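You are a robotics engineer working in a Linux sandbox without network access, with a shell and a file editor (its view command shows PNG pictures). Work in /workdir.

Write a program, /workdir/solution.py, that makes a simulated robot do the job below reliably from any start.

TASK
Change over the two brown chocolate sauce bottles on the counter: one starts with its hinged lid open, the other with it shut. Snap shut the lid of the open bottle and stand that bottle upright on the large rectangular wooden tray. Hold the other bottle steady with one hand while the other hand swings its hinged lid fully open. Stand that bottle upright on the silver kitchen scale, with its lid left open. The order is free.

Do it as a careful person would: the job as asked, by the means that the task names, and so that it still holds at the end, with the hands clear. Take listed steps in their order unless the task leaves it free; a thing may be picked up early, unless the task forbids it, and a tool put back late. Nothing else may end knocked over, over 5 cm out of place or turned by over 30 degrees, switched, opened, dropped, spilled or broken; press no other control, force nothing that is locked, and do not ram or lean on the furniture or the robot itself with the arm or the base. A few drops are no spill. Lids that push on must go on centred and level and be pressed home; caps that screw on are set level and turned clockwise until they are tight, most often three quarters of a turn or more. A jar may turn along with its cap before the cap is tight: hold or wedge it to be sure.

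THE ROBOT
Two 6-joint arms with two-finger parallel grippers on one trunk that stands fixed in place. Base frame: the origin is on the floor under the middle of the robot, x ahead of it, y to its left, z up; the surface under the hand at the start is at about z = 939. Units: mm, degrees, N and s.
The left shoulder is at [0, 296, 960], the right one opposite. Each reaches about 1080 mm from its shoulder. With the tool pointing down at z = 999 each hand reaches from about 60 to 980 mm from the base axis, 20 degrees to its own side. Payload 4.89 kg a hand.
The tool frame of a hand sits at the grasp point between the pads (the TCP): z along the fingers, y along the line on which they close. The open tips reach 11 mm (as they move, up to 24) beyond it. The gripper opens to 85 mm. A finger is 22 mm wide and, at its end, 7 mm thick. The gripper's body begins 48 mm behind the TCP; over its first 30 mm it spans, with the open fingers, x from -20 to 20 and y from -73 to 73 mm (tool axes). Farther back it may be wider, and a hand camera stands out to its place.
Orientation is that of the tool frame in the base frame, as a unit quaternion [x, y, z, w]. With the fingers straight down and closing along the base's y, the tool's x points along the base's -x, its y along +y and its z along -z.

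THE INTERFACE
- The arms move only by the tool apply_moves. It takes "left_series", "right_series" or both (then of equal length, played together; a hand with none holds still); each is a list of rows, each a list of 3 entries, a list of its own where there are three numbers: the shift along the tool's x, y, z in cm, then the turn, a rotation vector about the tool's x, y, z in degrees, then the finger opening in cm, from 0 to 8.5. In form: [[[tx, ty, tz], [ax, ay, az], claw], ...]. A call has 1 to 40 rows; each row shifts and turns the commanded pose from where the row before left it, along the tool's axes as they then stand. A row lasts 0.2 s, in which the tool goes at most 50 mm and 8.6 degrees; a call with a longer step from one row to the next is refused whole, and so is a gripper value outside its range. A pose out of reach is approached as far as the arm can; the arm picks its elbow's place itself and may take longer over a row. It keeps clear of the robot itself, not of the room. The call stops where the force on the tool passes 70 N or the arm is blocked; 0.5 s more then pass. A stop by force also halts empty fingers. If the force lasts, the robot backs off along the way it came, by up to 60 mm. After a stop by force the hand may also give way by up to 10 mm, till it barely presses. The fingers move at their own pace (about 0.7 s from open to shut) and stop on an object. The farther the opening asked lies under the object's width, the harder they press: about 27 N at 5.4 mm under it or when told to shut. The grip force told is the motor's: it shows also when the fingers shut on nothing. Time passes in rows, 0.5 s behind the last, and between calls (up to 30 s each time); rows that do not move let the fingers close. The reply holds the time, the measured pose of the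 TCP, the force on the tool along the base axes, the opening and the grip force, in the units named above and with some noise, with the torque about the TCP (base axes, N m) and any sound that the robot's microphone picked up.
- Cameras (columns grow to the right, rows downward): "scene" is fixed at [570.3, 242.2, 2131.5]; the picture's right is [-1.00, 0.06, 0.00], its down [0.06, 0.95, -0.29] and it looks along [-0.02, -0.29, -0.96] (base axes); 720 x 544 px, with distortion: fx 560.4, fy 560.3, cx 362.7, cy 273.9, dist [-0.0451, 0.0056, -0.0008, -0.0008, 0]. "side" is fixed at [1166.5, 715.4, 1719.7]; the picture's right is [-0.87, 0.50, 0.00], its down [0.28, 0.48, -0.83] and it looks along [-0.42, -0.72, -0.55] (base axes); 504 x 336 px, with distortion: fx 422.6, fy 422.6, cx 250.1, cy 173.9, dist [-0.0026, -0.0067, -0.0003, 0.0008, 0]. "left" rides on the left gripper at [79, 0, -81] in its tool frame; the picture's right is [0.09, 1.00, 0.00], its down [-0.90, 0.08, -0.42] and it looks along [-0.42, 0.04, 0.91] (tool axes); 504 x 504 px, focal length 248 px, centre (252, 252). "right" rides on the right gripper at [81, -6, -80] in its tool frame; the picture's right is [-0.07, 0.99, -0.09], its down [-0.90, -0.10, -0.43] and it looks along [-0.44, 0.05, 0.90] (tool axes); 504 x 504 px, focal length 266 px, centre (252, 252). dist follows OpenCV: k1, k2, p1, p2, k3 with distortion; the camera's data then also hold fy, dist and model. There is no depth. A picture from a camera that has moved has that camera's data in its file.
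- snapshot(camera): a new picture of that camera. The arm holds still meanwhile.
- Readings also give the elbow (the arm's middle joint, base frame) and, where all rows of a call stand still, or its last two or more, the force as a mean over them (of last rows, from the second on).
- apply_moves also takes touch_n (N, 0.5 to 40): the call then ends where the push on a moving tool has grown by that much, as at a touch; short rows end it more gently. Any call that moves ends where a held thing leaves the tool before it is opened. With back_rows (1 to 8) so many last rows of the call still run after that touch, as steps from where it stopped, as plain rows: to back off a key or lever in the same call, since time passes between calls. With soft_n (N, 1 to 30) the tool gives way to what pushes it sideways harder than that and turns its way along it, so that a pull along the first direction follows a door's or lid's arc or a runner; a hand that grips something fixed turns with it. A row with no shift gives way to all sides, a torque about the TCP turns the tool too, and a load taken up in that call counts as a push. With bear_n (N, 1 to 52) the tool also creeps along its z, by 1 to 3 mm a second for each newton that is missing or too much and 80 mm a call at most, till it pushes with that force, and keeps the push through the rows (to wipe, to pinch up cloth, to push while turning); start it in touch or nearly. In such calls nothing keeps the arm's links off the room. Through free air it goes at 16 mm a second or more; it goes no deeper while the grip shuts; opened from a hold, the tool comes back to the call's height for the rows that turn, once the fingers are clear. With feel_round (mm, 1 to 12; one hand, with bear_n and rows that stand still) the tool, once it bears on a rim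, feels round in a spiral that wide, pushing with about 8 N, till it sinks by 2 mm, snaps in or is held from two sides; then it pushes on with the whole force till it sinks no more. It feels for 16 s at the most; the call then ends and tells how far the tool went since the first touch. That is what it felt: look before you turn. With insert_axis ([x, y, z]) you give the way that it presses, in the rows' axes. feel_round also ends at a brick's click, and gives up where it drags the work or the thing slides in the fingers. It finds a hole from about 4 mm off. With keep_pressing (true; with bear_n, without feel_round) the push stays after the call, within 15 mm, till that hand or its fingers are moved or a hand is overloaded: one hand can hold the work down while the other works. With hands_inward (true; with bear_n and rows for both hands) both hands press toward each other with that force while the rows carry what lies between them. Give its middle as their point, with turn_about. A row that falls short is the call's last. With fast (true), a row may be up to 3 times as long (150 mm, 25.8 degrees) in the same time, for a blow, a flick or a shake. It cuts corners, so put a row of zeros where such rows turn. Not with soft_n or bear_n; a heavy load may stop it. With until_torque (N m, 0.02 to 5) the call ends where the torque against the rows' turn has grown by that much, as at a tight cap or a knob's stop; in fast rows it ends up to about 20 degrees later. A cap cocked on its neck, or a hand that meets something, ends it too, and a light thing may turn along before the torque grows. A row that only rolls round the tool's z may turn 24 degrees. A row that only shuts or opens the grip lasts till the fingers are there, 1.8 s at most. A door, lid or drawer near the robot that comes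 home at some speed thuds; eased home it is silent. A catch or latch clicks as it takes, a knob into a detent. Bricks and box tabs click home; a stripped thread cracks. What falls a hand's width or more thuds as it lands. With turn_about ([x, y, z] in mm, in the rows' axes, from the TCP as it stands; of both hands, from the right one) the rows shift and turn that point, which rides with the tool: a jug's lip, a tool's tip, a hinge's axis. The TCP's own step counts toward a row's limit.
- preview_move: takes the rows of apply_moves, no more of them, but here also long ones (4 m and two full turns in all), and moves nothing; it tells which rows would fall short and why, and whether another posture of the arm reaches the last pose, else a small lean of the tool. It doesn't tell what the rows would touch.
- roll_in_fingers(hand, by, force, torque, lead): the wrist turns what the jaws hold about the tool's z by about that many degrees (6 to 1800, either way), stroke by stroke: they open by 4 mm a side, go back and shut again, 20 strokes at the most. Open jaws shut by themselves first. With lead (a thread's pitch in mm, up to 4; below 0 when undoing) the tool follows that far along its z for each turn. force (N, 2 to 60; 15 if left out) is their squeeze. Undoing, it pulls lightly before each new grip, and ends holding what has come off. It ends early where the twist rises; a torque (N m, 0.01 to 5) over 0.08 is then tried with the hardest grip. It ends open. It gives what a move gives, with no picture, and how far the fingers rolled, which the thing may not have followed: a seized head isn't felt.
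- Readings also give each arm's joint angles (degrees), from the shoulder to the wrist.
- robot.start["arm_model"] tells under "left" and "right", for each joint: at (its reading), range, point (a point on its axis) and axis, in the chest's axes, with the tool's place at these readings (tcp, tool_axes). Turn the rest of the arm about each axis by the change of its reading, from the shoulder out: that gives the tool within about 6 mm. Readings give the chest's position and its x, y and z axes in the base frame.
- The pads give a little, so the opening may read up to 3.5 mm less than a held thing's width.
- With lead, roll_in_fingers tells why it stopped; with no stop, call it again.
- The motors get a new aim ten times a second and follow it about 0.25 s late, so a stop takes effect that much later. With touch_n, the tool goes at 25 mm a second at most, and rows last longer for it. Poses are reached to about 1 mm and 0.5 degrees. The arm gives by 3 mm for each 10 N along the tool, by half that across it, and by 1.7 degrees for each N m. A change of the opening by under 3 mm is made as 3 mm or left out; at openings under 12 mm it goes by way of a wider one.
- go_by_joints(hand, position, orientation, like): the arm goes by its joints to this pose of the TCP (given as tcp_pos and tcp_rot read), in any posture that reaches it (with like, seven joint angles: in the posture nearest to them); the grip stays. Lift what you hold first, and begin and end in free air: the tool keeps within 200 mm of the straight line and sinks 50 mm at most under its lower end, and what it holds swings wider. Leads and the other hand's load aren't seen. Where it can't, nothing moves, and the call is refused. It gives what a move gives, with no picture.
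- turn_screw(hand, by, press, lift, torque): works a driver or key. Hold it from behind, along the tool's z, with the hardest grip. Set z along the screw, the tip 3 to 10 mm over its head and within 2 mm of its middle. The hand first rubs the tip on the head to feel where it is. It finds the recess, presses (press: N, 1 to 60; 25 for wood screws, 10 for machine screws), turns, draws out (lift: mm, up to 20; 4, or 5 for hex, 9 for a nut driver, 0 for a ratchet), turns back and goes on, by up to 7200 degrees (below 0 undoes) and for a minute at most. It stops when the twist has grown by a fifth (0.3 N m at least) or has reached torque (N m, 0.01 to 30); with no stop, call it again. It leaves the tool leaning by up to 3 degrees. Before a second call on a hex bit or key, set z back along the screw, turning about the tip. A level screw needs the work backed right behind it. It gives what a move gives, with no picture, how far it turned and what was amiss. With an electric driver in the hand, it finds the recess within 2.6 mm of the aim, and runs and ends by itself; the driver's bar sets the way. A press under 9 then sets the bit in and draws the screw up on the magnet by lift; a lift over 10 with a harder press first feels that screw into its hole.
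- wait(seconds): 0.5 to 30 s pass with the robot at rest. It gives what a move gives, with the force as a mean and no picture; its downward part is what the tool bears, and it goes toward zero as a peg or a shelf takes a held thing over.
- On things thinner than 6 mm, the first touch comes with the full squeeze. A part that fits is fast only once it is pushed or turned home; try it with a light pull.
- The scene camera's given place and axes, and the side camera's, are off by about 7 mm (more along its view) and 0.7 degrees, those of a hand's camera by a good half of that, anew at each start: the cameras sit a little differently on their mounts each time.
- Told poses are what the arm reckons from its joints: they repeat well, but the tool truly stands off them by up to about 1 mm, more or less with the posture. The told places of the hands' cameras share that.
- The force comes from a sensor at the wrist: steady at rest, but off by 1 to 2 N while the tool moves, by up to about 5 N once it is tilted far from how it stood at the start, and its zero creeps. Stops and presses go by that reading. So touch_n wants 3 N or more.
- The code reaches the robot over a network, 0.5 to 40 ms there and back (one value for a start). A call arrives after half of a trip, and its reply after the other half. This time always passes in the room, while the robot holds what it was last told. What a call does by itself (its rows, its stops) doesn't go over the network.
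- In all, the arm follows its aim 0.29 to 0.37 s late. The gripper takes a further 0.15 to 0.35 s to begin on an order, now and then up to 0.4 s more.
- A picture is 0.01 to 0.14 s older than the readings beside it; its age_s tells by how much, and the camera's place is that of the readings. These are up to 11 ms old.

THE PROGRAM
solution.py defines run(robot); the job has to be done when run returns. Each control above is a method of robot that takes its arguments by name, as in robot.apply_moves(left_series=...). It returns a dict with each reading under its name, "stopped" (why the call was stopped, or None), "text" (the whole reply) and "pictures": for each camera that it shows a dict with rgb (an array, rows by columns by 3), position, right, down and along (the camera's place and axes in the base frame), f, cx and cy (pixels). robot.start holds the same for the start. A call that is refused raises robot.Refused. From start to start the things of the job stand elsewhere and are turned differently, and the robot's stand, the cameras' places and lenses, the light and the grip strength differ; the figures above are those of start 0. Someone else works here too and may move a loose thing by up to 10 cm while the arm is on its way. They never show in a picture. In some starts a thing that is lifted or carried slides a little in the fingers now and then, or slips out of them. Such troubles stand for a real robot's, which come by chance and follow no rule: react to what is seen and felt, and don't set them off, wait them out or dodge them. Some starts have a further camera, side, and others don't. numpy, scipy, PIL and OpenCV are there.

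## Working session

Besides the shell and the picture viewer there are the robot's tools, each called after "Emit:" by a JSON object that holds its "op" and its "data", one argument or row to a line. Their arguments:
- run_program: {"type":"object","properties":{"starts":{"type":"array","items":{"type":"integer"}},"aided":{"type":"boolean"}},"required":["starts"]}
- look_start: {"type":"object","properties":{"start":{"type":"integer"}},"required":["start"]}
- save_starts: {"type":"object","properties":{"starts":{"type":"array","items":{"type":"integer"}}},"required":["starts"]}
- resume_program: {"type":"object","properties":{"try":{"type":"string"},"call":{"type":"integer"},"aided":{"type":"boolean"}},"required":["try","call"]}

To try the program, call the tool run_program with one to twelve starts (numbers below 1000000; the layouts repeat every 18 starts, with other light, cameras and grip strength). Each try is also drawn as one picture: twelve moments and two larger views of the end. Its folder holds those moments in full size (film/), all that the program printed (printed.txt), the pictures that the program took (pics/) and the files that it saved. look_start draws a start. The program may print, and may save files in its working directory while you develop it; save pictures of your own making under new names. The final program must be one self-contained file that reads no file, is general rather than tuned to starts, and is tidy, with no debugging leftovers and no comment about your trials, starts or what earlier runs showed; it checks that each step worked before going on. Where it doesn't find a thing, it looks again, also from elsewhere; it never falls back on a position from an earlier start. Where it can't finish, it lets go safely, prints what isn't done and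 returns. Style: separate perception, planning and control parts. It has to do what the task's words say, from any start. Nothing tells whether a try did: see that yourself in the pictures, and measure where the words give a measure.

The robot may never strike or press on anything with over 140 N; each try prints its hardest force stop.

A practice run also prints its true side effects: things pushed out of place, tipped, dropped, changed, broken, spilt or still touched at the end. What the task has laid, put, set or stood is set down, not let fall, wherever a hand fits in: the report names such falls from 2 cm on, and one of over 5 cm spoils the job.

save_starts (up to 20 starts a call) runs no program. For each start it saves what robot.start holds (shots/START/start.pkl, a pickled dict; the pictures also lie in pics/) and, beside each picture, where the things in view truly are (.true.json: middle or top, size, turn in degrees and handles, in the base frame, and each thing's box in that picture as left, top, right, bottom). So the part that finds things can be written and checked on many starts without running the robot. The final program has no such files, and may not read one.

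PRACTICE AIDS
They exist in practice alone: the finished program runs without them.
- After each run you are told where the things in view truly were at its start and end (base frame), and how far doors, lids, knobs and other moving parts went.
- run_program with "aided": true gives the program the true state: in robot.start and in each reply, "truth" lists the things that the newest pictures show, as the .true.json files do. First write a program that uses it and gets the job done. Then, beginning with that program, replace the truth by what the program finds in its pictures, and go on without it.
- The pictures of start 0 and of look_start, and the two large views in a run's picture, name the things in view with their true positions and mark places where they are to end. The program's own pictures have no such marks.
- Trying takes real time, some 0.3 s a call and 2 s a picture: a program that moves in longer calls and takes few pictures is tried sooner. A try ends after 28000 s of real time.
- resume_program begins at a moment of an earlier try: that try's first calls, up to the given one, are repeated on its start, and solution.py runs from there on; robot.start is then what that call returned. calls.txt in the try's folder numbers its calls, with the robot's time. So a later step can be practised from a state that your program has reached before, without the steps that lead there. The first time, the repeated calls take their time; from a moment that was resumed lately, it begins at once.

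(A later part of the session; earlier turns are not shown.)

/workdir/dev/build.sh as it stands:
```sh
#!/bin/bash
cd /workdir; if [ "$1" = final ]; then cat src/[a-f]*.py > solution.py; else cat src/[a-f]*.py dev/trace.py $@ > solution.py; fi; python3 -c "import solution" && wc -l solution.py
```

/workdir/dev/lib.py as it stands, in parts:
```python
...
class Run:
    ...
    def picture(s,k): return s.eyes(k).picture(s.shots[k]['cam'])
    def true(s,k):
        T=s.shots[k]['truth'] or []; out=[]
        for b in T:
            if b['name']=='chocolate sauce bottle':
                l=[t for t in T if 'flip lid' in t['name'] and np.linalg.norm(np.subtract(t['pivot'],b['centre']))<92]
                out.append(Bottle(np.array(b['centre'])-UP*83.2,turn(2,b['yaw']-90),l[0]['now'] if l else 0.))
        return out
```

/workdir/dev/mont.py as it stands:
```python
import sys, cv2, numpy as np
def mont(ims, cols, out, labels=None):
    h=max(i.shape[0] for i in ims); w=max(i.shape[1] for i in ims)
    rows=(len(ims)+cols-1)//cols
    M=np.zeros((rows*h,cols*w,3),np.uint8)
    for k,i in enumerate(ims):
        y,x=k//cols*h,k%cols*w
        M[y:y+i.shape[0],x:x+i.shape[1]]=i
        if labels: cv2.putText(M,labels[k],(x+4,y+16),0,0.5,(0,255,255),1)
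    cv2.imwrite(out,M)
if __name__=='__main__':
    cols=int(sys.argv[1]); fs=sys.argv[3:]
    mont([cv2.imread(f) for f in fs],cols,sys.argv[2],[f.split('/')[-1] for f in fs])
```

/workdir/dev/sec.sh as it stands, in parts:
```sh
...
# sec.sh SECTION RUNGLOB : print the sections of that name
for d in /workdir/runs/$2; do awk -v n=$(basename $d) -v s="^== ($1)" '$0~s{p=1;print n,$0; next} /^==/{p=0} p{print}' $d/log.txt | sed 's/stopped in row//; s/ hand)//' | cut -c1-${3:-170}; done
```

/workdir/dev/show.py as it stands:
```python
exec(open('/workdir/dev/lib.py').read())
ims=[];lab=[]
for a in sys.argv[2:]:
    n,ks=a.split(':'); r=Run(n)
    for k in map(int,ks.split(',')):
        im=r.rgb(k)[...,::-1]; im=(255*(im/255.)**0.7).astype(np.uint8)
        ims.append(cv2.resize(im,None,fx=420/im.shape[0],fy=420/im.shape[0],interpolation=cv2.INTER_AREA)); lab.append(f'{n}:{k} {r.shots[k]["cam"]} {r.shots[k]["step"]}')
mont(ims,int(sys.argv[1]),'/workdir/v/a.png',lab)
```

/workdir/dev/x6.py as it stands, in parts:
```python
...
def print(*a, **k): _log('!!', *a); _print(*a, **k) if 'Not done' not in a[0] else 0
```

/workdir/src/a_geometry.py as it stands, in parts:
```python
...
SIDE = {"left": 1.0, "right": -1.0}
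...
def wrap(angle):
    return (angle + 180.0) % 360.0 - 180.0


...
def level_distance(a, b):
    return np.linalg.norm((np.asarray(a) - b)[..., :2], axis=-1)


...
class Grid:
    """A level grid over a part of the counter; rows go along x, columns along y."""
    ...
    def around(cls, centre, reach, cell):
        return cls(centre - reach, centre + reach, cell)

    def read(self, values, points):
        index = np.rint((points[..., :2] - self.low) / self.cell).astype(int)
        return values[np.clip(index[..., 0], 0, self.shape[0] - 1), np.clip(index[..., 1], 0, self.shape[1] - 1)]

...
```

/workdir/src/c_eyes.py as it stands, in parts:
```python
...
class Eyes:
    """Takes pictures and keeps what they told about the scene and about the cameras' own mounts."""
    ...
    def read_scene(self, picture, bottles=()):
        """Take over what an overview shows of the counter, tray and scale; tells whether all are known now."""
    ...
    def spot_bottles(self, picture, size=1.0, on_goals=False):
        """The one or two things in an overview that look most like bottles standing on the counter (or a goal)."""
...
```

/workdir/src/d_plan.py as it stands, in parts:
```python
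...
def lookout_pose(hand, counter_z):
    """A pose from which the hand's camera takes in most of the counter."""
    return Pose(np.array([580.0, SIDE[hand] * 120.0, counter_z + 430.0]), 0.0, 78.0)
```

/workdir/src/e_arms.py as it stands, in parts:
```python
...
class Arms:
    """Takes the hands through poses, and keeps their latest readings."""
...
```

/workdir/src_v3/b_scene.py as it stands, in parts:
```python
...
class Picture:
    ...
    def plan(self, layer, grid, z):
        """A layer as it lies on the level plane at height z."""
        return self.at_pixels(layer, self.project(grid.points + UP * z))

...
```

```bash
cd /workdir && for s in 2 5; do grep -E "find_|spot_|study|out of reach" runs/021_start$s/log.txt | cut -c1-230 | tail -12; echo; done; rm -f v/a.png; python3 dev/show.py 4 21_5:3,4 21_2:3,4
```

```text
   find_tray -> R([1009. -157.] 172 432)[('tray', [1052, -156], -8.0)] 1.7s
   find_scale -> R([637. 119.] 5 224)[(' pan', [655, 126], -84.0)] 3.0s
   find_tray -> R([1018. -157.] 172 451)[('tray', [1052, -156], -8.0)] 0.6s
   find_scale -> R([637. 122.] 5 224)[(' pan', [655, 126], -84.0)] 0.5s

   find_tray -> R([ 904. -175.] 87 469)[('tray', [930, -174], 87.0)] 1.7s
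   find_scale -> R([628. 194.] 2 220)[(' pan', [651, 199], -87.0)] 2.9s
   find_tray -> R([ 907. -169.] 87 469)[('tray', [930, -174], 87.0)] 0.6s
   find_scale -> R([631. 200.] 3 220)[(' pan', [651, 199], -87.0)] 0.5s
```

View /workdir/v/a.png

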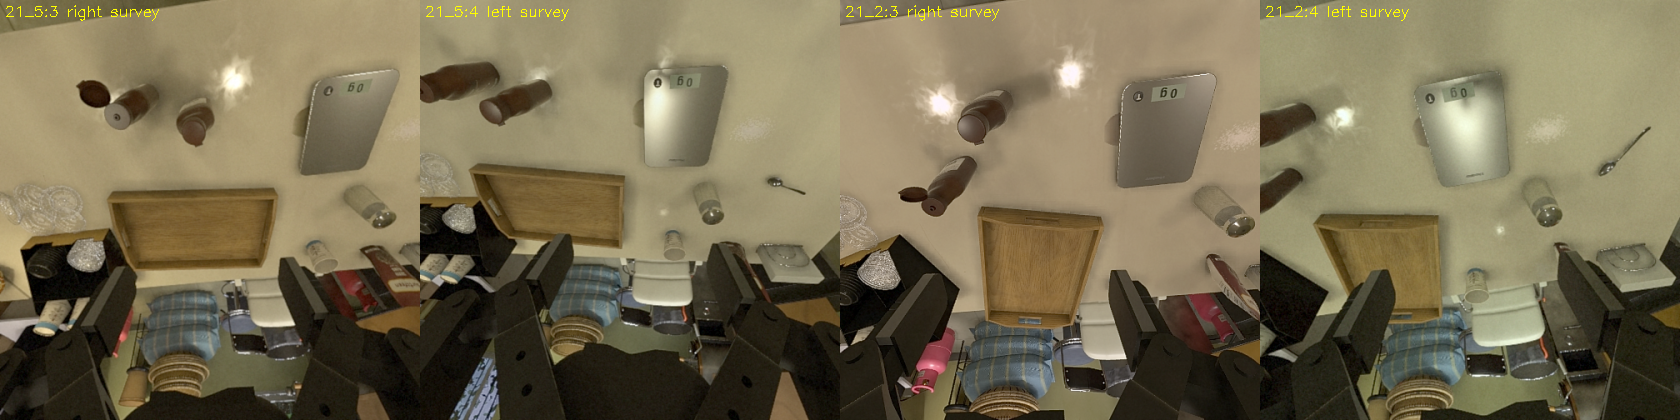

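```bash
cd /workdir && python3 - <<'E'
import sys; sys.path.insert(0,'dev'); from ed import *
sub('src/d_plan.py','[580.0, SIDE[hand] * 120.0, counter_z + 430.0]), 0.0, 78.0)','[500.0, SIDE[hand] * 130.0, counter_z + 430.0]), 0.0)')
E
dev/build.sh
```

```text
1609 solution.py
```

Emit:
{"op": "run_program", "data": {
  "starts": [55,56,57,58,60,61,63,66,68,69,70,71],
  "aided": true
}}

```text
start 55: the program ran to its end; ended at 279 s after 121 calls; force stops 0; side effects: none; picture: runs/022_start55/film.png
truly, at the start (base frame, mm): second chocolate sauce bottle flip lid middle [644.0, -148.0, 1118.0], turned to 140.4 degrees (shut 0.0, open 150.0); chocolate sauce bottle middle [651.0, -112.0, 1023.0], turned 169.0 degrees; wooden tray middle [1007.0, 65.0, 971.0], turned -172.0 degrees; chocolate sauce bottle middle [655.0, 53.0, 1023.0], turned 169.0 degrees; chocolate sauce bottle flip lid middle [655.0, 53.0, 1111.0], turned to -0.0 degrees (shut 0.0, open 150.0); kitchen scale pan top [692.0, 360.0, 958.0], turned -85.0 degrees; kitchen scale tare button middle [594.0, 297.0, 959.0], slid to -0.0 (shut 0.0, open 2.0)
truly, at the end (base frame, mm): second chocolate sauce bottle flip lid middle [1014.0, 63.0, 1120.0], turned to -0.0 degrees (shut 0.0, open 150.0); chocolate sauce bottle middle [1014.0, 62.0, 1032.0], turned 159.0 degrees; wooden tray middle [1007.0, 65.0, 971.0], turned -172.0 degrees; chocolate sauce bottle middle [693.0, 357.0, 1041.0], turned -10.0 degrees; chocolate sauce bottle flip lid middle [700.0, 394.0, 1133.0], turned to 150.0 degrees (shut 0.0, open 150.0); kitchen scale pan top [692.0, 360.0, 958.0], turned -85.0 degrees; kitchen scale tare button middle [594.0, 297.0, 959.0], slid to -0.0 (shut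 0.0, open 2.0)
truly, parts that move: second chocolate sauce bottle flip lid turns from 0 (shut) to 150 (open) degrees: 140.4 at the start, -0 to 140.4 on the way, -0 at the end; chocolate sauce bottle flip lid turns from 0 (shut) to 150 (open) degrees: -0 at the start, -0 to 150 on the way, 150 at the end; kitchen scale tare button slides from 0 (shut) to 2 (open) mm: -0 at the start, -0 to -0 on the way, -0 at the end
Looking again, because the bottle slipped or touched something.

start 56: the program ran to its end; ended at 257 s after 103 calls; force stops 0; side effects: none; picture: runs/022_start56/film.png
truly, at the start (base frame, mm): second chocolate sauce bottle flip lid middle [663.0, -316.0, 1124.0], turned to 141.3 degrees (shut 0.0, open 150.0); chocolate sauce bottle middle [696.0, -302.0, 1030.0], turned 113.0 degrees; wooden tray middle [1052.0, -156.0, 978.0], turned -8.0 degrees; chocolate sauce bottle middle [567.0, -208.0, 1030.0], turned 104.0 degrees; chocolate sauce bottle flip lid middle [567.0, -208.0, 1118.0], turned to -0.0 degrees (shut 0.0, open 150.0); kitchen scale pan top [655.0, 126.0, 965.0], turned -84.0 degrees; kitchen scale tare button middle [557.0, 61.0, 966.0], slid to -0.0 (shut 0.0, open 2.0); kitchen scale middle [637.0, 124.0, 956.0], turned -84.0 degrees
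truly, at the end (base frame, mm): second chocolate sauce bottle flip lid middle [1063.0, -156.0, 1127.0], turned to -0.0 degrees (shut 0.0, open 150.0); chocolate sauce bottle middle [1063.0, -156.0, 1039.0], turned 11.0 degrees; wooden tray middle [1052.0, -156.0, 978.0], turned -8.0 degrees; chocolate sauce bottle middle [657.0, 123.0, 1048.0], turned -33.0 degrees; chocolate sauce bottle flip lid middle [678.0, 155.0, 1139.0], turned to 150.0 degrees (shut 0.0, open 150.0); kitchen scale pan top [655.0, 126.0, 965.0], turned -84.0 degrees
truly, parts that move: second chocolate sauce bottle flip lid turns from 0 (shut) to 150 (open) degrees: 141.3 at the start, -0 to 141.3 on the way, -0 at the end; chocolate sauce bottle flip lid turns from 0 (shut) to 150 (open) degrees: -0 at the start, -0 to 150 on the way, 150 at the end; kitchen scale tare button slides from 0 (shut) to 2 (open) mm: -0 at the start, -0 to -0 on the way, -0 at the end

start 57: the program ran to its end; ended at 316 s after 137 calls; force stops 0; side effects: none; picture: runs/022_start57/film.png
truly, at the start (base frame, mm): second chocolate sauce bottle flip lid middle [607.0, -202.0, 1115.0], turned to 150.0 degrees (shut 0.0, open 150.0); chocolate sauce bottle middle [634.0, -228.0, 1024.0], turned 45.0 degrees; wooden tray middle [1067.0, -226.0, 971.0], turned 4.0 degrees; chocolate sauce bottle middle [509.0, -23.0, 1024.0], turned 42.0 degrees; chocolate sauce bottle flip lid middle [506.0, -21.0, 1120.0], turned to 27.4 degrees (shut 0.0, open 150.0); kitchen scale pan top [706.0, 246.0, 958.0], turned -92.0 degrees; kitchen scale tare button middle [600.0, 195.0, 960.0], slid to -0.0 (shut 0.0, open 2.0)
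truly, at the end (base frame, mm): second chocolate sauce bottle flip lid middle [1075.0, -222.0, 1120.0], turned to -0.0 degrees (shut 0.0, open 150.0); chocolate sauce bottle middle [1075.0, -221.0, 1033.0], turned 11.0 degrees; wooden tray middle [1067.0, -226.0, 971.0], turned 4.0 degrees; chocolate sauce bottle middle [709.0, 243.0, 1042.0], turned -19.0 degrees; chocolate sauce bottle flip lid middle [722.0, 278.0, 1133.0], turned to 150.0 degrees (shut 0.0, open 150.0); kitchen scale pan top [706.0, 246.0, 958.0], turned -92.0 degrees; kitchen scale tare button middle [600.0, 195.0, 960.0], slid to -0.0 (shut 0.0, open 2.0)
truly, parts that move: second chocolate sauce bottle flip lid turns from 0 (shut) to 150 (open) degrees: 150 at the start, -0 to 150 on the way, -0 at the end; chocolate sauce bottle flip lid turns from 0 (shut) to 150 (open) degrees: 27.4 at the start, 27.3 to 150 on the way, 150 at the end; kitchen scale tare button slides from 0 (shut) to 2 (open) mm: -0 at the start, -0 to -0 on the way, -0 at the end; top counter chest drawer slides from 0 (shut) to 475 (open) mm: 0 at the start, 0 to 0 on the way, 0 at the end; second counter chest drawer slides from 0 (shut) to 475 (open) mm: 0 at the start, 0 to 0 on the way, 0 at the end
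Looking again, because the bottle's weight wasn't felt.
Looking again, because the bottle's weight wasn't felt.

start 58: the program ran to its end; ended at 226 s after 99 calls; force stops 0; side effects: none; picture: runs/022_start58/film.png
truly, at the start (base frame, mm): second chocolate sauce bottle flip lid middle [542.0, -162.0, 1110.0], turned to 150.0 degrees (shut 0.0, open 150.0); chocolate sauce bottle middle [579.0, -160.0, 1019.0], turned 93.0 degrees; wooden tray middle [916.0, -103.0, 967.0], turned 95.0 degrees; chocolate sauce bottle middle [602.0, 96.0, 1019.0], turned -11.0 degrees; chocolate sauce bottle flip lid middle [603.0, 98.0, 1114.0], turned to 22.1 degrees (shut 0.0, open 150.0); kitchen scale pan top [624.0, 301.0, 954.0], turned -85.0 degrees; kitchen scale tare button middle [525.0, 238.0, 955.0], slid to -0.0 (shut 0.0, open 2.0); kitchen scale middle [606.0, 300.0, 945.0], turned -85.0 degrees
truly, at the end (base frame, mm): second chocolate sauce bottle flip lid middle [910.0, -96.0, 1116.0], turned to -0.0 degrees (shut 0.0, open 150.0); chocolate sauce bottle middle [910.0, -96.0, 1028.0], turned 22.0 degrees; wooden tray middle [916.0, -103.0, 967.0], turned 95.0 degrees; chocolate sauce bottle middle [623.0, 296.0, 1037.0], turned -11.0 degrees; chocolate sauce bottle flip lid middle [630.0, 333.0, 1128.0], turned to 150.0 degrees (shut 0.0, open 150.0); kitchen scale pan top [624.0, 301.0, 954.0], turned -85.0 degrees; kitchen scale tare button middle [525.0, 238.0, 955.0], slid to -0.0 (shut 0.0, open 2.0); kitchen scale middle [606.0, 300.0, 945.0], turned -85.0 degrees
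truly, parts that move: second chocolate sauce bottle flip lid turns from 0 (shut) to 150 (open) degrees: 150 at the start, -0 to 150 on the way, -0 at the end; chocolate sauce bottle flip lid turns from 0 (shut) to 150 (open) degrees: 22.1 at the start, 22 to 150 on the way, 150 at the end; kitchen scale tare button slides from 0 (shut) to 2 (open) mm: -0 at the start, -0 to -0 on the way, -0 at the end

start 60: the program ran to its end; ended at 242 s after 101 calls; force stops 0; side effects: none; picture: runs/022_start60/film.png
truly, at the start (base frame, mm): second chocolate sauce bottle flip lid middle [520.0, -198.0, 1114.0], turned to 145.9 degrees (shut 0.0, open 150.0); chocolate sauce bottle middle [483.0, -200.0, 1021.0], turned -86.0 degrees; wooden tray middle [1025.0, 87.0, 969.0], turned 5.0 degrees; chocolate sauce bottle middle [592.0, 50.0, 1021.0], turned 103.0 degrees; chocolate sauce bottle flip lid middle [593.0, 50.0, 1109.0], turned to -0.0 degrees (shut 0.0, open 150.0); kitchen scale pan top [640.0, 326.0, 956.0], turned -86.0 degrees; kitchen scale tare button middle [541.0, 264.0, 957.0], slid to -0.0 (shut 0.0, open 2.0)
truly, at the end (base frame, mm): second chocolate sauce bottle flip lid middle [967.0, 59.0, 1118.0], turned to -0.0 degrees (shut 0.0, open 150.0); chocolate sauce bottle middle [967.0, 59.0, 1031.0], turned 160.0 degrees; wooden tray middle [1025.0, 87.0, 969.0], turned 5.0 degrees; chocolate sauce bottle middle [640.0, 329.0, 1039.0], turned -11.0 degrees; chocolate sauce bottle flip lid middle [647.0, 365.0, 1131.0], turned to 150.0 degrees (shut 0.0, open 150.0); kitchen scale pan top [640.0, 326.0, 956.0], turned -86.0 degrees; kitchen scale tare button middle [541.0, 264.0, 957.0], slid to -0.0 (shut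 0.0, open 2.0); kitchen scale middle [622.0, 325.0, 947.0], turned -86.0 degrees
truly, parts that move: second chocolate sauce bottle flip lid turns from 0 (shut) to 150 (open) degrees: 145.9 at the start, -0 to 146 on the way, -0 at the end; chocolate sauce bottle flip lid turns from 0 (shut) to 150 (open) degrees: -0 at the start, -0 to 150 on the way, 150 at the end; kitchen scale tare button slides from 0 (shut) to 2 (open) mm: -0 at the start, -0 to -0 on the way, -0 at the end; top counter chest drawer slides from 0 (shut) to 475 (open) mm: 0 at the start, 0 to 0 on the way, 0 at the end; second counter chest drawer slides from 0 (shut) to 475 (open) mm: 0 at the start, 0 to 0 on the way, 0 at the end
Looking again, because the bottle slipped or touched something.

start 61: the program ran to its end; ended at 237 s after 101 calls; force stops 0; side effects: none; picture: runs/022_start61/film.png
truly, at the start (base frame, mm): second chocolate sauce bottle flip lid middle [681.0, -237.0, 1111.0], turned to 143.0 degrees (shut 0.0, open 150.0); chocolate sauce bottle middle [675.0, -201.0, 1018.0], turned -171.0 degrees; wooden tray middle [959.0, -208.0, 966.0], turned 177.0 degrees; chocolate sauce bottle middle [535.0, 15.0, 1018.0], turned 70.0 degrees; chocolate sauce bottle flip lid middle [535.0, 15.0, 1105.0], turned to -0.0 degrees (shut 0.0, open 150.0); kitchen scale pan top [689.0, 246.0, 953.0], turned -93.0 degrees; kitchen scale tare button middle [583.0, 195.0, 954.0], slid to -0.0 (shut 0.0, open 2.0)
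truly, at the end (base frame, mm): second chocolate sauce bottle flip lid middle [962.0, -196.0, 1114.0], turned to -0.0 degrees (shut 0.0, open 150.0); chocolate sauce bottle middle [962.0, -195.0, 1027.0], turned 10.0 degrees; wooden tray middle [959.0, -208.0, 966.0], turned 177.0 degrees; chocolate sauce bottle middle [690.0, 247.0, 1036.0], turned -22.0 degrees; chocolate sauce bottle flip lid middle [704.0, 281.0, 1127.0], turned to 150.0 degrees (shut 0.0, open 150.0); kitchen scale pan top [689.0, 246.0, 953.0], turned -93.0 degrees; kitchen scale tare button middle [583.0, 195.0, 954.0], slid to -0.0 (shut 0.0, open 2.0)
truly, parts that move: second chocolate sauce bottle flip lid turns from 0 (shut) to 150 (open) degrees: 143 at the start, -0 to 143 on the way, -0 at the end; chocolate sauce bottle flip lid turns from 0 (shut) to 150 (open) degrees: -0 at the start, -0 to 150 on the way, 150 at the end; kitchen scale tare button slides from 0 (shut) to 2 (open) mm: -0 at the start, -0 to -0 on the way, -0 at the end

start 63: the program ran to its end; ended at 249 s after 103 calls; force stops 0; side effects: none; picture: runs/022_start63/film.png
truly, at the start (base frame, mm): second chocolate sauce bottle flip lid middle [779.0, -163.0, 1111.0], turned to 150.0 degrees (shut 0.0, open 150.0); chocolate sauce bottle middle [743.0, -156.0, 1020.0], turned -102.0 degrees; wooden tray middle [1042.0, -208.0, 968.0], turned -91.0 degrees; chocolate sauce bottle middle [666.0, -105.0, 1020.0], turned 87.0 degrees; chocolate sauce bottle flip lid middle [664.0, -105.0, 1115.0], turned to 20.7 degrees (shut 0.0, open 150.0); kitchen scale pan top [787.0, 217.0, 955.0], turned -96.0 degrees; kitchen scale tare button middle [678.0, 172.0, 956.0], slid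 to -0.0 (shut 0.0, open 2.0)
truly, at the end (base frame, mm): second chocolate sauce bottle flip lid middle [1041.0, -206.0, 1117.0], turned to -0.0 degrees (shut 0.0, open 150.0); chocolate sauce bottle middle [1041.0, -206.0, 1029.0], turned 21.0 degrees; wooden tray middle [1042.0, -208.0, 968.0], turned -91.0 degrees; chocolate sauce bottle middle [786.0, 216.0, 1038.0], turned -22.0 degrees; chocolate sauce bottle flip lid middle [800.0, 251.0, 1129.0], turned to 150.0 degrees (shut 0.0, open 150.0); kitchen scale pan top [787.0, 217.0, 955.0], turned -96.0 degrees
truly, parts that move: second chocolate sauce bottle flip lid turns from 0 (shut) to 150 (open) degrees: 150 at the start, -0 to 150 on the way, -0 at the end; chocolate sauce bottle flip lid turns from 0 (shut) to 150 (open) degrees: 20.7 at the start, 20.6 to 150 on the way, 150 at the end; kitchen scale tare button slides from 0 (shut) to 2 (open) mm: -0 at the start, -0 to -0 on the way, -0 at the end

start 66: the program ran to its end; ended at 253 s after 100 calls; force stops 0; side effects: none; picture: runs/022_start66/film.png
truly, at the start (base frame, mm): second chocolate sauce bottle flip lid middle [745.0, -275.0, 1112.0], turned to 150.0 degrees (shut 0.0, open 150.0); chocolate sauce bottle middle [710.0, -286.0, 1021.0], turned -73.0 degrees; wooden tray middle [1077.0, -266.0, 969.0], turned -177.0 degrees; chocolate sauce bottle middle [686.0, -26.0, 1021.0], turned 81.0 degrees; chocolate sauce bottle flip lid middle [684.0, -26.0, 1115.0], turned to 20.8 degrees (shut 0.0, open 150.0); kitchen scale pan top [792.0, 229.0, 956.0], turned -94.0 degrees; kitchen scale tare button middle [685.0, 181.0, 957.0], slid to -0.0 (shut 0.0, open 2.0)
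truly, at the end (base frame, mm): second chocolate sauce bottle flip lid middle [1080.0, -265.0, 1117.0], turned to -0.0 degrees (shut 0.0, open 150.0); chocolate sauce bottle middle [1080.0, -265.0, 1030.0], turned 10.0 degrees; wooden tray middle [1077.0, -266.0, 969.0], turned -177.0 degrees; chocolate sauce bottle middle [795.0, 225.0, 1039.0], turned -13.0 degrees; chocolate sauce bottle flip lid middle [804.0, 262.0, 1130.0], turned to 150.0 degrees (shut 0.0, open 150.0); kitchen scale pan top [792.0, 229.0, 956.0], turned -94.0 degrees
truly, parts that move: second chocolate sauce bottle flip lid turns from 0 (shut) to 150 (open) degrees: 150 at the start, -0 to 150 on the way, -0 at the end; chocolate sauce bottle flip lid turns from 0 (shut) to 150 (open) degrees: 20.8 at the start, 20.8 to 150 on the way, 150 at the end; kitchen scale tare button slides from 0 (shut) to 2 (open) mm: -0 at the start, -0 to -0 on the way, -0 at the end; top counter chest drawer slides from 0 (shut) to 475 (open) mm: 0 at the start, 0 to 0 on the way, 0 at the end

start 68: the program ran to its end; ended at 270 s after 119 calls; force stops 0; side effects: none; picture: runs/022_start68/film.png
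truly, at the start (base frame, mm): second chocolate sauce bottle flip lid middle [684.0, -116.0, 1113.0], turned to 150.0 degrees (shut 0.0, open 150.0); chocolate sauce bottle middle [647.0, -124.0, 1022.0], turned -78.0 degrees; wooden tray middle [1033.0, -191.0, 970.0], turned 91.0 degrees; chocolate sauce bottle middle [635.0, 77.0, 1022.0], turned -165.0 degrees; chocolate sauce bottle flip lid middle [636.0, 75.0, 1117.0], turned to 20.2 degrees (shut 0.0, open 150.0); kitchen scale pan top [638.0, 228.0, 957.0], turned -90.0 degrees; kitchen scale tare button middle [534.0, 174.0, 958.0], slid to -0.0 (shut 0.0, open 2.0)
truly, at the end (base frame, mm): second chocolate sauce bottle flip lid middle [1001.0, -191.0, 1119.0], turned to -0.0 degrees (shut 0.0, open 150.0); chocolate sauce bottle middle [1001.0, -191.0, 1031.0], turned 11.0 degrees; wooden tray middle [1033.0, -191.0, 970.0], turned 91.0 degrees; chocolate sauce bottle middle [639.0, 230.0, 1040.0], turned -21.0 degrees; chocolate sauce bottle flip lid middle [653.0, 265.0, 1131.0], turned to 150.0 degrees (shut 0.0, open 150.0); kitchen scale pan top [638.0, 228.0, 957.0], turned -90.0 degrees; kitchen scale tare button middle [534.0, 174.0, 958.0], slid to -0.0 (shut 0.0, open 2.0); kitchen scale middle [620.0, 228.0, 948.0], turned -90.0 degrees
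truly, parts that move: second chocolate sauce bottle flip lid turns from 0 (shut) to 150 (open) degrees: 150 at the start, -0 to 150 on the way, -0 at the end; chocolate sauce bottle flip lid turns from 0 (shut) to 150 (open) degrees: 20.2 at the start, 20.1 to 150 on the way, 150 at the end; kitchen scale tare button slides from 0 (shut) to 2 (open) mm: -0 at the start, -0 to -0 on the way, -0 at the end
Looking again, because the bottle slipped or touched something.
Looking again, because the bottle slipped or touched something.

start 69: the program ran to its end; ended at 238 s after 99 calls; force stops 0; side effects: none; picture: runs/022_start69/film.png
truly, at the start (base frame, mm): second chocolate sauce bottle flip lid middle [545.0, -116.0, 1111.0], turned to 150.0 degrees (shut 0.0, open 150.0); chocolate sauce bottle middle [565.0, -84.0, 1020.0], turned 149.0 degrees; wooden tray middle [944.0, -118.0, 967.0], turned 8.0 degrees; chocolate sauce bottle middle [529.0, 98.0, 1020.0], turned 80.0 degrees; chocolate sauce bottle flip lid middle [529.0, 98.0, 1107.0], turned to -0.0 degrees (shut 0.0, open 150.0); kitchen scale pan top [691.0, 340.0, 954.0], turned -92.0 degrees; kitchen scale tare button middle [585.0, 289.0, 956.0], slid to -0.0 (shut 0.0, open 2.0); kitchen scale middle [673.0, 341.0, 945.0], turned -92.0 degrees
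truly, at the end (base frame, mm): second chocolate sauce bottle flip lid middle [946.0, -122.0, 1116.0], turned to -0.0 degrees (shut 0.0, open 150.0); chocolate sauce bottle middle [946.0, -122.0, 1029.0], turned 19.0 degrees; wooden tray middle [944.0, -118.0, 967.0], turned 8.0 degrees; chocolate sauce bottle middle [694.0, 334.0, 1038.0], turned -12.0 degrees; chocolate sauce bottle flip lid middle [702.0, 371.0, 1129.0], turned to 150.0 degrees (shut 0.0, open 150.0); kitchen scale pan top [691.0, 340.0, 954.0], turned -92.0 degrees; kitchen scale tare button middle [585.0, 289.0, 956.0], slid to -0.0 (shut 0.0, open 2.0)
truly, parts that move: second chocolate sauce bottle flip lid turns from 0 (shut) to 150 (open) degrees: 150 at the start, -0 to 150 on the way, -0 at the end; chocolate sauce bottle flip lid turns from 0 (shut) to 150 (open) degrees: -0 at the start, -0 to 150 on the way, 150 at the end; kitchen scale tare button slides from 0 (shut) to 2 (open) mm: -0 at the start, -0 to -0 on the way, -0 at the end

start 70: the program ran to its end; ended at 374 s after 170 calls; force stops 0; side effects: none; picture: runs/022_start70/film.png
truly, at the start (base frame, mm): second chocolate sauce bottle flip lid middle [489.0, -151.0, 1114.0], turned to 140.2 degrees (shut 0.0, open 150.0); chocolate sauce bottle middle [507.0, -120.0, 1020.0], turned 151.0 degrees; wooden tray middle [997.0, -40.0, 967.0], turned -70.0 degrees; chocolate sauce bottle middle [513.0, 43.0, 1020.0], turned 95.0 degrees; chocolate sauce bottle flip lid middle [514.0, 43.0, 1107.0], turned to -0.0 degrees (shut 0.0, open 150.0); kitchen scale pan top [641.0, 311.0, 954.0], turned -88.0 degrees; kitchen scale tare button middle [539.0, 253.0, 956.0], slid to -0.0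 (shut 0.0, open 2.0); kitchen scale middle [623.0, 310.0, 945.0], turned -88.0 degrees
truly, at the end (base frame, mm): second chocolate sauce bottle flip lid middle [949.0, -54.0, 1116.0], turned to -0.0 degrees (shut 0.0, open 150.0); chocolate sauce bottle middle [949.0, -53.0, 1029.0], turned 21.0 degrees; wooden tray middle [997.0, -40.0, 967.0], turned -70.0 degrees; chocolate sauce bottle middle [636.0, 314.0, 1038.0], turned -10.0 degrees; chocolate sauce bottle flip lid middle [642.0, 351.0, 1129.0], turned to 150.0 degrees (shut 0.0, open 150.0); kitchen scale pan top [641.0, 311.0, 954.0], turned -88.0 degrees; kitchen scale tare button middle [539.0, 253.0, 956.0], slid to -0.0 (shut 0.0, open 2.0); kitchen scale middle [623.0, 310.0, 945.0], turned -88.0 degrees
truly, parts that move: second chocolate sauce bottle flip lid turns from 0 (shut) to 150 (open) degrees: 140.2 at the start, -0 to 140.4 on the way, -0 at the end; chocolate sauce bottle flip lid turns from 0 (shut) to 150 (open) degrees: -0 at the start, -0 to 150 on the way, 150 at the end; kitchen scale tare button slides from 0 (shut) to 2 (open) mm: -0 at the start, -0 to -0 on the way, -0 at the end
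Looking again, because the bottle's weight wasn't felt.
Looking again, because the bottle slipped or touched something.
Looking again, because the bottle slipped or touched something.
Looking again, because the bottle slipped or touched something.

start 71: the program ran to its end; ended at 244 s after 100 calls; force stops 0; side effects: none; picture: runs/022_start71/film.png
truly, at the start (base frame, mm): second chocolate sauce bottle flip lid middle [730.0, -37.0, 1119.0], turned to 150.0 degrees (shut 0.0, open 150.0); chocolate sauce bottle middle [693.0, -39.0, 1028.0], turned -87.0 degrees; wooden tray middle [1007.0, -32.0, 976.0], turned -165.0 degrees; chocolate sauce bottle middle [578.0, 77.0, 1028.0], turned 36.0 degrees; chocolate sauce bottle flip lid middle [578.0, 77.0, 1116.0], turned to -0.0 degrees (shut 0.0, open 150.0); kitchen scale pan top [682.0, 336.0, 963.0], turned -87.0 degrees; kitchen scale tare button middle [580.0, 276.0, 964.0], slid to -0.0 (shut 0.0, open 2.0)
truly, at the end (base frame, mm): second chocolate sauce bottle flip lid middle [1013.0, -30.0, 1125.0], turned to -0.0 degrees (shut 0.0, open 150.0); chocolate sauce bottle middle [1013.0, -30.0, 1037.0], turned 22.0 degrees; wooden tray middle [1007.0, -32.0, 976.0], turned -165.0 degrees; chocolate sauce bottle middle [677.0, 327.0, 1046.0], turned -8.0 degrees; chocolate sauce bottle flip lid middle [682.0, 364.0, 1137.0], turned to 150.0 degrees (shut 0.0, open 150.0); kitchen scale tare button middle [580.0, 276.0, 964.0], slid to -0.0 (shut 0.0, open 2.0)
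truly, parts that move: second chocolate sauce bottle flip lid turns from 0 (shut) to 150 (open) degrees: 150 at the start, -0 to 150 on the way, -0 at the end; chocolate sauce bottle flip lid turns from 0 (shut) to 150 (open) degrees: -0 at the start, -0 to 150 on the way, 150 at the end; kitchen scale tare button slides from 0 (shut) to 2 (open) mm: -0 at the start, -0 to -0 on the way, -0 at the end; top counter chest drawer slides from 0 (shut) to 475 (open) mm: 0 at the start, 0 to 0 on the way, 0 at the end; second counter chest drawer slides from 0 (shut) to 475 (open) mm: 0 at the start, 0 to 0 on the way, 0 at the end
Looking again, because the bottle slipped or touched something.
```

```bash
cd /workdir && cat > dev/audit.py <<'E'
import glob,re,sys
import numpy as np
for d in sorted(sum((glob.glob('/workdir/runs/'+a) for a in sys.argv[1:]),[])):
    L=open(d+'/log.txt').read().split('\n'); step=None; F={}; out=[]; tilt=0; err=0; zerr=0
    for l in L:
        if l.startswith('=='): step=l.split()[1]
        m=re.search(r' F(\[.*?\])',l)
        if m: F[step]=max(F.get(step,0),round(float(np.linalg.norm(eval(m.group(1))))))
        if 'MOVED' in l: out.append(step+':'+re.sub(r'.*MOVED ','',l))
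        m=re.search(r'held bottle.*tilt(\d+)',l)
        if m: tilt=max(tilt,int(m.group(1)))
        if ('find_near' in l or 'study' in l):
            m=re.search(r'ERR\[(.*?)\] top(\S+)',l)
            if m: e=np.array(m.group(1).split(),float); err=max(err,np.hypot(*e[:2])); zerr=max(zerr,float(m.group(2)),key=abs)
            else: out.append(l.strip())
        if 'None' in l and ('find_tray' in l or 'find_scale' in l): out.append(step+l.strip()[:20])
    print(d.split('/')[-1],'tilt',tilt,f'err {err:.1f} z {zerr}',{k:v for k,v in F.items() if v>9},'locates',sum(l.startswith('== locate') for l in L)-sum(l.startswith('== advance') for l in L),*out)
E
python3 dev/audit.py '018*' '019*' '022*' | cut -c1-260
```

```text
018_start13 tilt 7 err 1.4 z -1.8 {} locates 0 stand_down:bottle [568, -190, 1031] by [-3.  2.  0.] tilt8 stand_down:bottle [561, -190, 1030] by [-7.  0. -1.] tilt4 stand_down:bottle [556, -190, 1028] by [-5.  0. -2.] tilt0
018_start17 tilt 1 err 1.7 z -2.9 {} locates 0
018_start40 tilt 1 err 0.9 z -1.9 {} locates 0
018_start41 tilt 1 err 0.5 z -1.9 {} locates 0
018_start43 tilt 9 err 1.6 z -2.9 {'swing_open': 11} locates 0 stand_down:bottle [676, -210, 1018] by [12.  9. -3.] tilt2
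018_start44 tilt 1 err 1.4 z -1.9 {} locates 0
018_start45 tilt 1 err 1.8 z -1.7 {} locates 0
018_start46 tilt 1 err 3.0 z -1.2 {} locates 0
019_start47 tilt 1 err 1.3 z -1.9 {} locates 0
019_start48 tilt 1 err 1.5 z -3.6 {} locates 0
019_start50 tilt 0 err 0.0 z 0 {} locates 0 surveyfind_scale -> None 2
019_start51 tilt 1 err 0.7 z -2.0 {} locates 0
019_start52 tilt 1 err 1.9 z -0.7 {} locates 0
019_start54 tilt 4 err 1.9 z -2.9 {} locates 0
022_start55 tilt 1 err 1.4 z -1.7 {} locates 0 carryfind_scale -> None 0
022_start56 tilt 1 err 2.4 z -1.8 {} locates 0
022_start57 tilt 1 err 0.8 z -4.1 {} locates 0
022_start58 tilt 1 err 0.7 z -1.7 {} locates 0
022_start60 tilt 1 err 1.0 z -3.2 {} locates 0
022_start61 tilt 1 err 1.0 z -2.2 {} locates 0
022_start63 tilt 1 err 0.9 z -2.3 {} locates 0
022_start66 tilt 1 err 1.1 z -3.3 {} locates 0
022_start68 tilt 1 err 0.9 z -2.3 {} locates 0
022_start69 tilt 1 err 0.8 z -2.6 {} locates 0
022_start70 tilt 2 err 1.5 z -1.3 {} locates 0
022_start71 tilt 1 err 0.9 z -4.0 {} locates 0
```

```bash
cd /workdir && grep -B12 -A6 -m1 "MOVED" runs/018_start13/log.txt | grep -v -E "snap|find_|plan_" | sed 's/stopped in row//; s/ hand)//' | cut -c1-130;echo;  grep -B14 -A2 -m1 "MOVED" runs/018_start43/log.txt | grep -v -E "snap|find_|plan_" | sed 's/stopped in row//; s/ hand)//' | cut -c1-130
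```

```text
   #22 t44.0 r [585.1, -173.7, 1113.8] F[0.5, -0.2, 0.5] w66.4 g0.0 
   #23 t45.8 r [584.9, -173.7, 1114] F[0.1, 0.3, 0.3] w37.2 g36.9 
== carry
   #24 t47.5 r [584.1, -173.1, 1120.9] F[0.3, 0.3, -3.1] w38.1 g34.3 
      >> held bottle [580, -171, 1030] by [-4.  2.  2.] tilt3 dz91
   #25 t49.3 r [580.4, -191.2, 1123.3] F[-0.2, 0.2, -1.1] w38.7 g0.1  5 (right: TOUCH
      >> held bottle [571, -192, 1031] by [ -9. -21.   1.] tilt7 dz92
== stand_down right shut
   #26 t50.4 r [580.3, -190.8, 1123.4] F[-0.5, -0.1, -2.2] w38.7 g36.5  3 (right: TOUCH
   #27 t52.0 r [580.3, -190.8, 1123.3] F[-0.1, 0, -0.6] w43.6 g0.3 
      >> MOVED bottle [568, -190, 1031] by [-3.  2.  0.] tilt8
   #28 t53.0 r [580.2, -190.6, 1118.7] F[-0.2, 0, 1.1] w43.6 g0.8 
   #29 t54.6 r [580.1, -190.6, 1118.6] F[-0.3, -0.2, 0.5] w65.6 g0.1 
      >> MOVED bottle [561, -190, 1030] by [-7.  0. -1.] tilt4
   #30 t56.0 r [580.9, -191.3, 1176.2] F[0.2, 0.4, 0] w65.6 g0.0 
      >> MOVED bottle [556, -190, 1028] by [-5.  0. -2.] tilt0
!! Looking again, because the bottle slipped or touched something.

== carry
   #139 t283.9 r [625.6, -218.6, 1038.6] F[-0.8, -5.6, -4.2] w45.6 g24.2 
      >> held bottle [634, -210, 1030] by [ 0. -2. 12.] tilt0 dz9
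   #140 t289.4 r [708, -216.2, 1099.6] F[-0.8, -4.3, -1.1] w46.8 g0.6  13 (right: TOUCH
      >> held bottle [706, -217, 1078] by [72. -7. 48.] tilt9 dz22
   #141 t291.2 r [707.7, -216.4, 1107.2] F[-0.7, -5.3, -5.4] w44.8 g23.3 
      >> held bottle [706, -218, 1086] by [ 0. -1.  8.] tilt9 dz21
   #142 t293.6 r [664.8, -218.1, 1107.3] F[-0.2, -5.7, -4.1] w44.8 g23.4 
      >> held bottle [663, -220, 1086] by [-43.  -2.   0.] tilt8 dz21
== stand_down right shut
   #143 t298.9 r [665.7, -217.7, 1042.3] F[-1.2, -5.3, -4.6] w44.8 g23.8  24 (right: TOUCH
      >> held bottle [664, -219, 1021] by [  1.   1. -65.] tilt8 dz21
   #144 t300.8 r [665.9, -217.7, 1042.6] F[-1.5, -5.1, -0.9] w85.2 g0.1 
      >> MOVED bottle [676, -210, 1018] by [12.  9. -3.] tilt2
   #145 t302.4 r [623.2, -254.1, 1092.6] F[-0.7, -5.4, -1.5] w85.2 g0.1 
!! Looking again, because the bottle slipped or touched something.
```

Emit:
{"op": "save_starts", "data": {
  "starts": [100,101,102,103,104,105,106,107,108,109,110,111,112,113,114,115,116,117,118,119]
}}

```text
shots/100: start.pkl, pics/000_scene.true.json, pics/000_right.true.json, pics/000_left.true.json, pics/000_side.true.json
shots/101: start.pkl, pics/000_scene.true.json, pics/000_right.true.json, pics/000_left.true.json, pics/000_side.true.json
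shots/102: start.pkl, pics/000_scene.true.json, pics/000_right.true.json, pics/000_left.true.json, pics/000_side.true.json
shots/103: start.pkl, pics/000_scene.true.json, pics/000_right.true.json, pics/000_left.true.json, pics/000_side.true.json
shots/104: start.pkl, pics/000_scene.true.json, pics/000_right.true.json, pics/000_left.true.json, pics/000_side.true.json
shots/105: start.pkl, pics/000_scene.true.json, pics/000_right.true.json, pics/000_left.true.json, pics/000_side.true.json
shots/106: start.pkl, pics/000_scene.true.json, pics/000_right.true.json, pics/000_left.true.json, pics/000_side.true.json
shots/107: start.pkl, pics/000_scene.true.json, pics/000_right.true.json, pics/000_left.true.json, pics/000_side.true.json
shots/108: start.pkl, pics/000_scene.true.json, pics/000_right.true.json, pics/000_left.true.json, pics/000_side.true.json
shots/109: start.pkl, pics/000_scene.true.json, pics/000_right.true.json, pics/000_left.true.json, pics/000_side.true.json
shots/110: start.pkl, pics/000_scene.true.json, pics/000_right.true.json, pics/000_left.true.json, pics/000_side.true.json
shots/111: start.pkl, pics/000_scene.true.json, pics/000_right.true.json, pics/000_left.true.json, pics/000_side.true.json
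shots/112: start.pkl, pics/000_scene.true.json, pics/000_right.true.json, pics/000_left.true.json, pics/000_side.true.json
shots/113: start.pkl, pics/000_scene.true.json, pics/000_right.true.json, pics/000_left.true.json, pics/000_side.true.json
shots/114: start.pkl, pics/000_scene.true.json, pics/000_right.true.json, pics/000_left.true.json, pics/000_side.true.json
shots/115: start.pkl, pics/000_scene.true.json, pics/000_right.true.json, pics/000_left.true.json, pics/000_side.true.json
shots/116: start.pkl, pics/000_scene.true.json, pics/000_right.true.json, pics/000_left.true.json, pics/000_side.true.json
shots/117: start.pkl, pics/000_scene.true.json, pics/000_right.true.json, pics/000_left.true.json, pics/000_side.true.json
shots/118: start.pkl, pics/000_scene.true.json, pics/000_right.true.json, pics/000_left.true.json, pics/000_side.true.json
shots/119: start.pkl, pics/000_scene.true.json, pics/000_right.true.json, pics/000_left.true.json, pics/000_side.true.json
```

Emit:
{"op": "save_starts", "data": {
  "starts": [120,121,122,123,124,125,126,127,128,129,130,131,132,133,134,135,136,137,138,139]
}}

```text
shots/120: start.pkl, pics/000_scene.true.json, pics/000_right.true.json, pics/000_left.true.json, pics/000_side.true.json
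shots/121: start.pkl, pics/000_scene.true.json, pics/000_right.true.json, pics/000_left.true.json, pics/000_side.true.json
shots/122: start.pkl, pics/000_scene.true.json, pics/000_right.true.json, pics/000_left.true.json, pics/000_side.true.json
shots/123: start.pkl, pics/000_scene.true.json, pics/000_right.true.json, pics/000_left.true.json, pics/000_side.true.json
shots/124: start.pkl, pics/000_scene.true.json, pics/000_right.true.json, pics/000_left.true.json, pics/000_side.true.json
shots/125: start.pkl, pics/000_scene.true.json, pics/000_right.true.json, pics/000_left.true.json, pics/000_side.true.json
shots/126: start.pkl, pics/000_scene.true.json, pics/000_right.true.json, pics/000_left.true.json, pics/000_side.true.json
shots/127: start.pkl, pics/000_scene.true.json, pics/000_right.true.json, pics/000_left.true.json, pics/000_side.true.json
shots/128: start.pkl, pics/000_scene.true.json, pics/000_right.true.json, pics/000_left.true.json, pics/000_side.true.json
shots/129: start.pkl, pics/000_scene.true.json, pics/000_right.true.json, pics/000_left.true.json, pics/000_side.true.json
shots/130: start.pkl, pics/000_scene.true.json, pics/000_right.true.json, pics/000_left.true.json, pics/000_side.true.json
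shots/131: start.pkl, pics/000_scene.true.json, pics/000_right.true.json, pics/000_left.true.json, pics/000_side.true.json
shots/132: start.pkl, pics/000_scene.true.json, pics/000_right.true.json, pics/000_left.true.json, pics/000_side.true.json
shots/133: start.pkl, pics/000_scene.true.json, pics/000_right.true.json, pics/000_left.true.json, pics/000_side.true.json
shots/134: start.pkl, pics/000_scene.true.json, pics/000_right.true.json, pics/000_left.true.json, pics/000_side.true.json
shots/135: start.pkl, pics/000_scene.true.json, pics/000_right.true.json, pics/000_left.true.json, pics/000_side.true.json
shots/136: start.pkl, pics/000_scene.true.json, pics/000_right.true.json, pics/000_left.true.json, pics/000_side.true.json
shots/137: start.pkl, pics/000_scene.true.json, pics/000_right.true.json, pics/000_left.true.json, pics/000_side.true.json
shots/138: start.pkl, pics/000_scene.true.json, pics/000_right.true.json, pics/000_left.true.json, pics/000_side.true.json
shots/139: start.pkl, pics/000_scene.true.json, pics/000_right.true.json, pics/000_left.true.json, pics/000_side.true.json
```

Emit:
{"op": "save_starts", "data": {
  "starts": [140,141,142,143,144,145,146,147,148,149,150,151,152,153,154,155,156,157,158,159]
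}}

```text
shots/140: start.pkl, pics/000_scene.true.json, pics/000_right.true.json, pics/000_left.true.json, pics/000_side.true.json
shots/141: start.pkl, pics/000_scene.true.json, pics/000_right.true.json, pics/000_left.true.json, pics/000_side.true.json
shots/142: start.pkl, pics/000_scene.true.json, pics/000_right.true.json, pics/000_left.true.json, pics/000_side.true.json
shots/143: start.pkl, pics/000_scene.true.json, pics/000_right.true.json, pics/000_left.true.json, pics/000_side.true.json
shots/144: start.pkl, pics/000_scene.true.json, pics/000_right.true.json, pics/000_left.true.json, pics/000_side.true.json
shots/145: start.pkl, pics/000_scene.true.json, pics/000_right.true.json, pics/000_left.true.json, pics/000_side.true.json
shots/146: start.pkl, pics/000_scene.true.json, pics/000_right.true.json, pics/000_left.true.json, pics/000_side.true.json
shots/147: start.pkl, pics/000_scene.true.json, pics/000_right.true.json, pics/000_left.true.json, pics/000_side.true.json
shots/148: start.pkl, pics/000_scene.true.json, pics/000_right.true.json, pics/000_left.true.json, pics/000_side.true.json
shots/149: start.pkl, pics/000_scene.true.json, pics/000_right.true.json, pics/000_left.true.json, pics/000_side.true.json
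shots/150: start.pkl, pics/000_scene.true.json, pics/000_right.true.json, pics/000_left.true.json, pics/000_side.true.json
shots/151: start.pkl, pics/000_scene.true.json, pics/000_right.true.json, pics/000_left.true.json, pics/000_side.true.json
shots/152: start.pkl, pics/000_scene.true.json, pics/000_right.true.json, pics/000_left.true.json, pics/000_side.true.json
shots/153: start.pkl, pics/000_scene.true.json, pics/000_right.true.json, pics/000_left.true.json, pics/000_side.true.json
shots/154: start.pkl, pics/000_scene.true.json, pics/000_right.true.json, pics/000_left.true.json, pics/000_side.true.json
shots/155: start.pkl, pics/000_scene.true.json, pics/000_right.true.json, pics/000_left.true.json, pics/000_side.true.json
shots/156: start.pkl, pics/000_scene.true.json, pics/000_right.true.json, pics/000_left.true.json, pics/000_side.true.json
shots/157: start.pkl, pics/000_scene.true.json, pics/000_right.true.json, pics/000_left.true.json, pics/000_side.true.json
shots/158: start.pkl, pics/000_scene.true.json, pics/000_right.true.json, pics/000_left.true.json, pics/000_side.true.json
shots/159: start.pkl, pics/000_scene.true.json, pics/000_right.true.json, pics/000_left.true.json, pics/000_side.true.json
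```

```bash
cd /workdir && cat > dev/tover.py <<'E'
exec(open('/workdir/dev/lib.py').read())
cv2.setNumThreads(1)
def truth(i):
    t={}
    for j in range(i%18,160,18):
      for f in glob.glob(f'shots/{j}/pics/*.true.json'):
        for o in json.load(open(f))['things']:
            c=o.get('centre') or o.get('top')
            if c and not any(k[0]==o['name'] and level_distance(k[1],c)<10 for k in t): t[(o['name'],tuple(c))]=o
    return list(t.values())
class R: pass
def load(i):
    s=pickle.load(open(f'shots/{i}/start.pkl','rb'))
    r=R(); r.start=s; r.snapshot=lambda camera: s
    arms=Arms(r); return s,Eyes(r,arms.spheres)
if __name__=='__main__':
  for i in eval(sys.argv[1]):
    s,e=load(i); p=e.picture('scene'); T=truth(i); ok=e.read_scene(p); S=e.scene; out=[]
    pan=[t for t in T if t['name']=='kitchen scale pan'][0]; tray=[t for t in T if t['name']=='wooden tray'][0]
    vis=lambda c,r: float(np.mean(p.plan(p.seen,Grid.around(np.array(c),r,r/5),c[2])))
    if not S.counter: out.append('NO COUNTER')
    if not S.tray or level_distance(S.tray.centre,tray['centre'])>35 or abs(wrap(2*(S.tray.yaw-tray['yaw'])))>8: out.append(f"TRAY {S.tray and (S.tray.centre-tray['centre'])[:2]} vis{vis(tray['centre'],170):.1f}")
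    if not S.scale or level_distance(S.pan,pan['top'])>33 or abs(wrap(S.scale.yaw-pan['yaw']-90))>6: out.append(f"SCALE {S.scale and ((S.pan-pan['top'])[:2],S.scale.yaw)} vis{vis(pan['top'],100):.1f}")
    if ok:
        B=e.spot_bottles(p)
        for t in T:
            if t['name']=='chocolate sauce bottle' and min([level_distance(b.foot,t['centre']) for b in B]+[999])>45: out.append(f"BOTTLE {t['centre']} vis{vis(t['centre'],25):.1f} {[b.foot[:2] for b in B]}")
    print(i,i%18,S.counter and (round(level_distance(S.counter.centre,0)-400),float(S.counter.yaw)),*out,flush=True)
E
(OMP_NUM_THREADS=1 python3 dev/tover.py 'range(100,130)' > /tmp/o1 &  OMP_NUM_THREADS=1 python3 dev/tover.py 'range(130,160)' > /tmp/o2; wait); cat /tmp/o1 /tmp/o2 | grep -E "[A-Z]"; cat /tmp/o1 /tmp/o2 | sort -k2,2n | awk '{a[$2]=a[$2]" "$3$4} END{for(k in a) print k,a[k]}' | sort -n
```

```text
106 16 (373, 1.5) BOTTLE [507.0, -120.0, 1020.0] vis1.0 [array([ 466., -150.]), array([495.,  34.])]
142 16 None NO COUNTER
0  (421,-3.0) (406,-2.0) (406,-3.0)
1  (475,5.5) (448,4.5) (457,5.5)
2  (415,5.5) (403,6.0) (391,6.0)
3  (439,-2.0) (448,-2.5) (427,-2.0)
4  (394,4.5) (400,5.0) (376,5.0)
5  (400,3.5) (391,3.0) (406,3.0)
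6  (394,5.5) (415,4.0) (394,4.5)
7  (415,-3.0) (424,-3.0) (421,-2.0)
8  (385,-5.5) (391,-5.0) (397,-5.5)
9  (484,-7.0) (508,-5.0) (496,-6.5)
10  (403,2.5) (418,3.0) (391,3.0) (412,4.5)
11  (406,-4.0) (415,-3.0) (433,-3.5) (433,-3.5)
12  (514,-4.0) (496,-3.5) (520,-3.0) (508,-4.0)
13  (439,1.5) (442,1.5) (451,1.5) (436,1.5)
14  (364,-0.5) (367,-0.5) (391,0.0) (376,-0.5)
15  (424,-2.5) (418,-2.5) (412,-3.0) (424,-2.0)
16  (373,1.5) (388,1.5) NoneNO
17  (445,2.5) (445,2.5) (424,3.5)
```

```bash
cd /workdir && rm -f v/a.png && python3 - <<'E'
import sys; sys.path.insert(0,'dev')
from tover import *
ims=[]
for i in (106,142):
    s,e=load(i); p=e.picture('scene'); im=s['pictures']['scene']['rgb'][...,::-1].copy(); im[p.seen<0.5,0]=200; ims.append(im)
mont(ims,2,'v/a.png',['106','142'])
E
```

```text
(no output)
```

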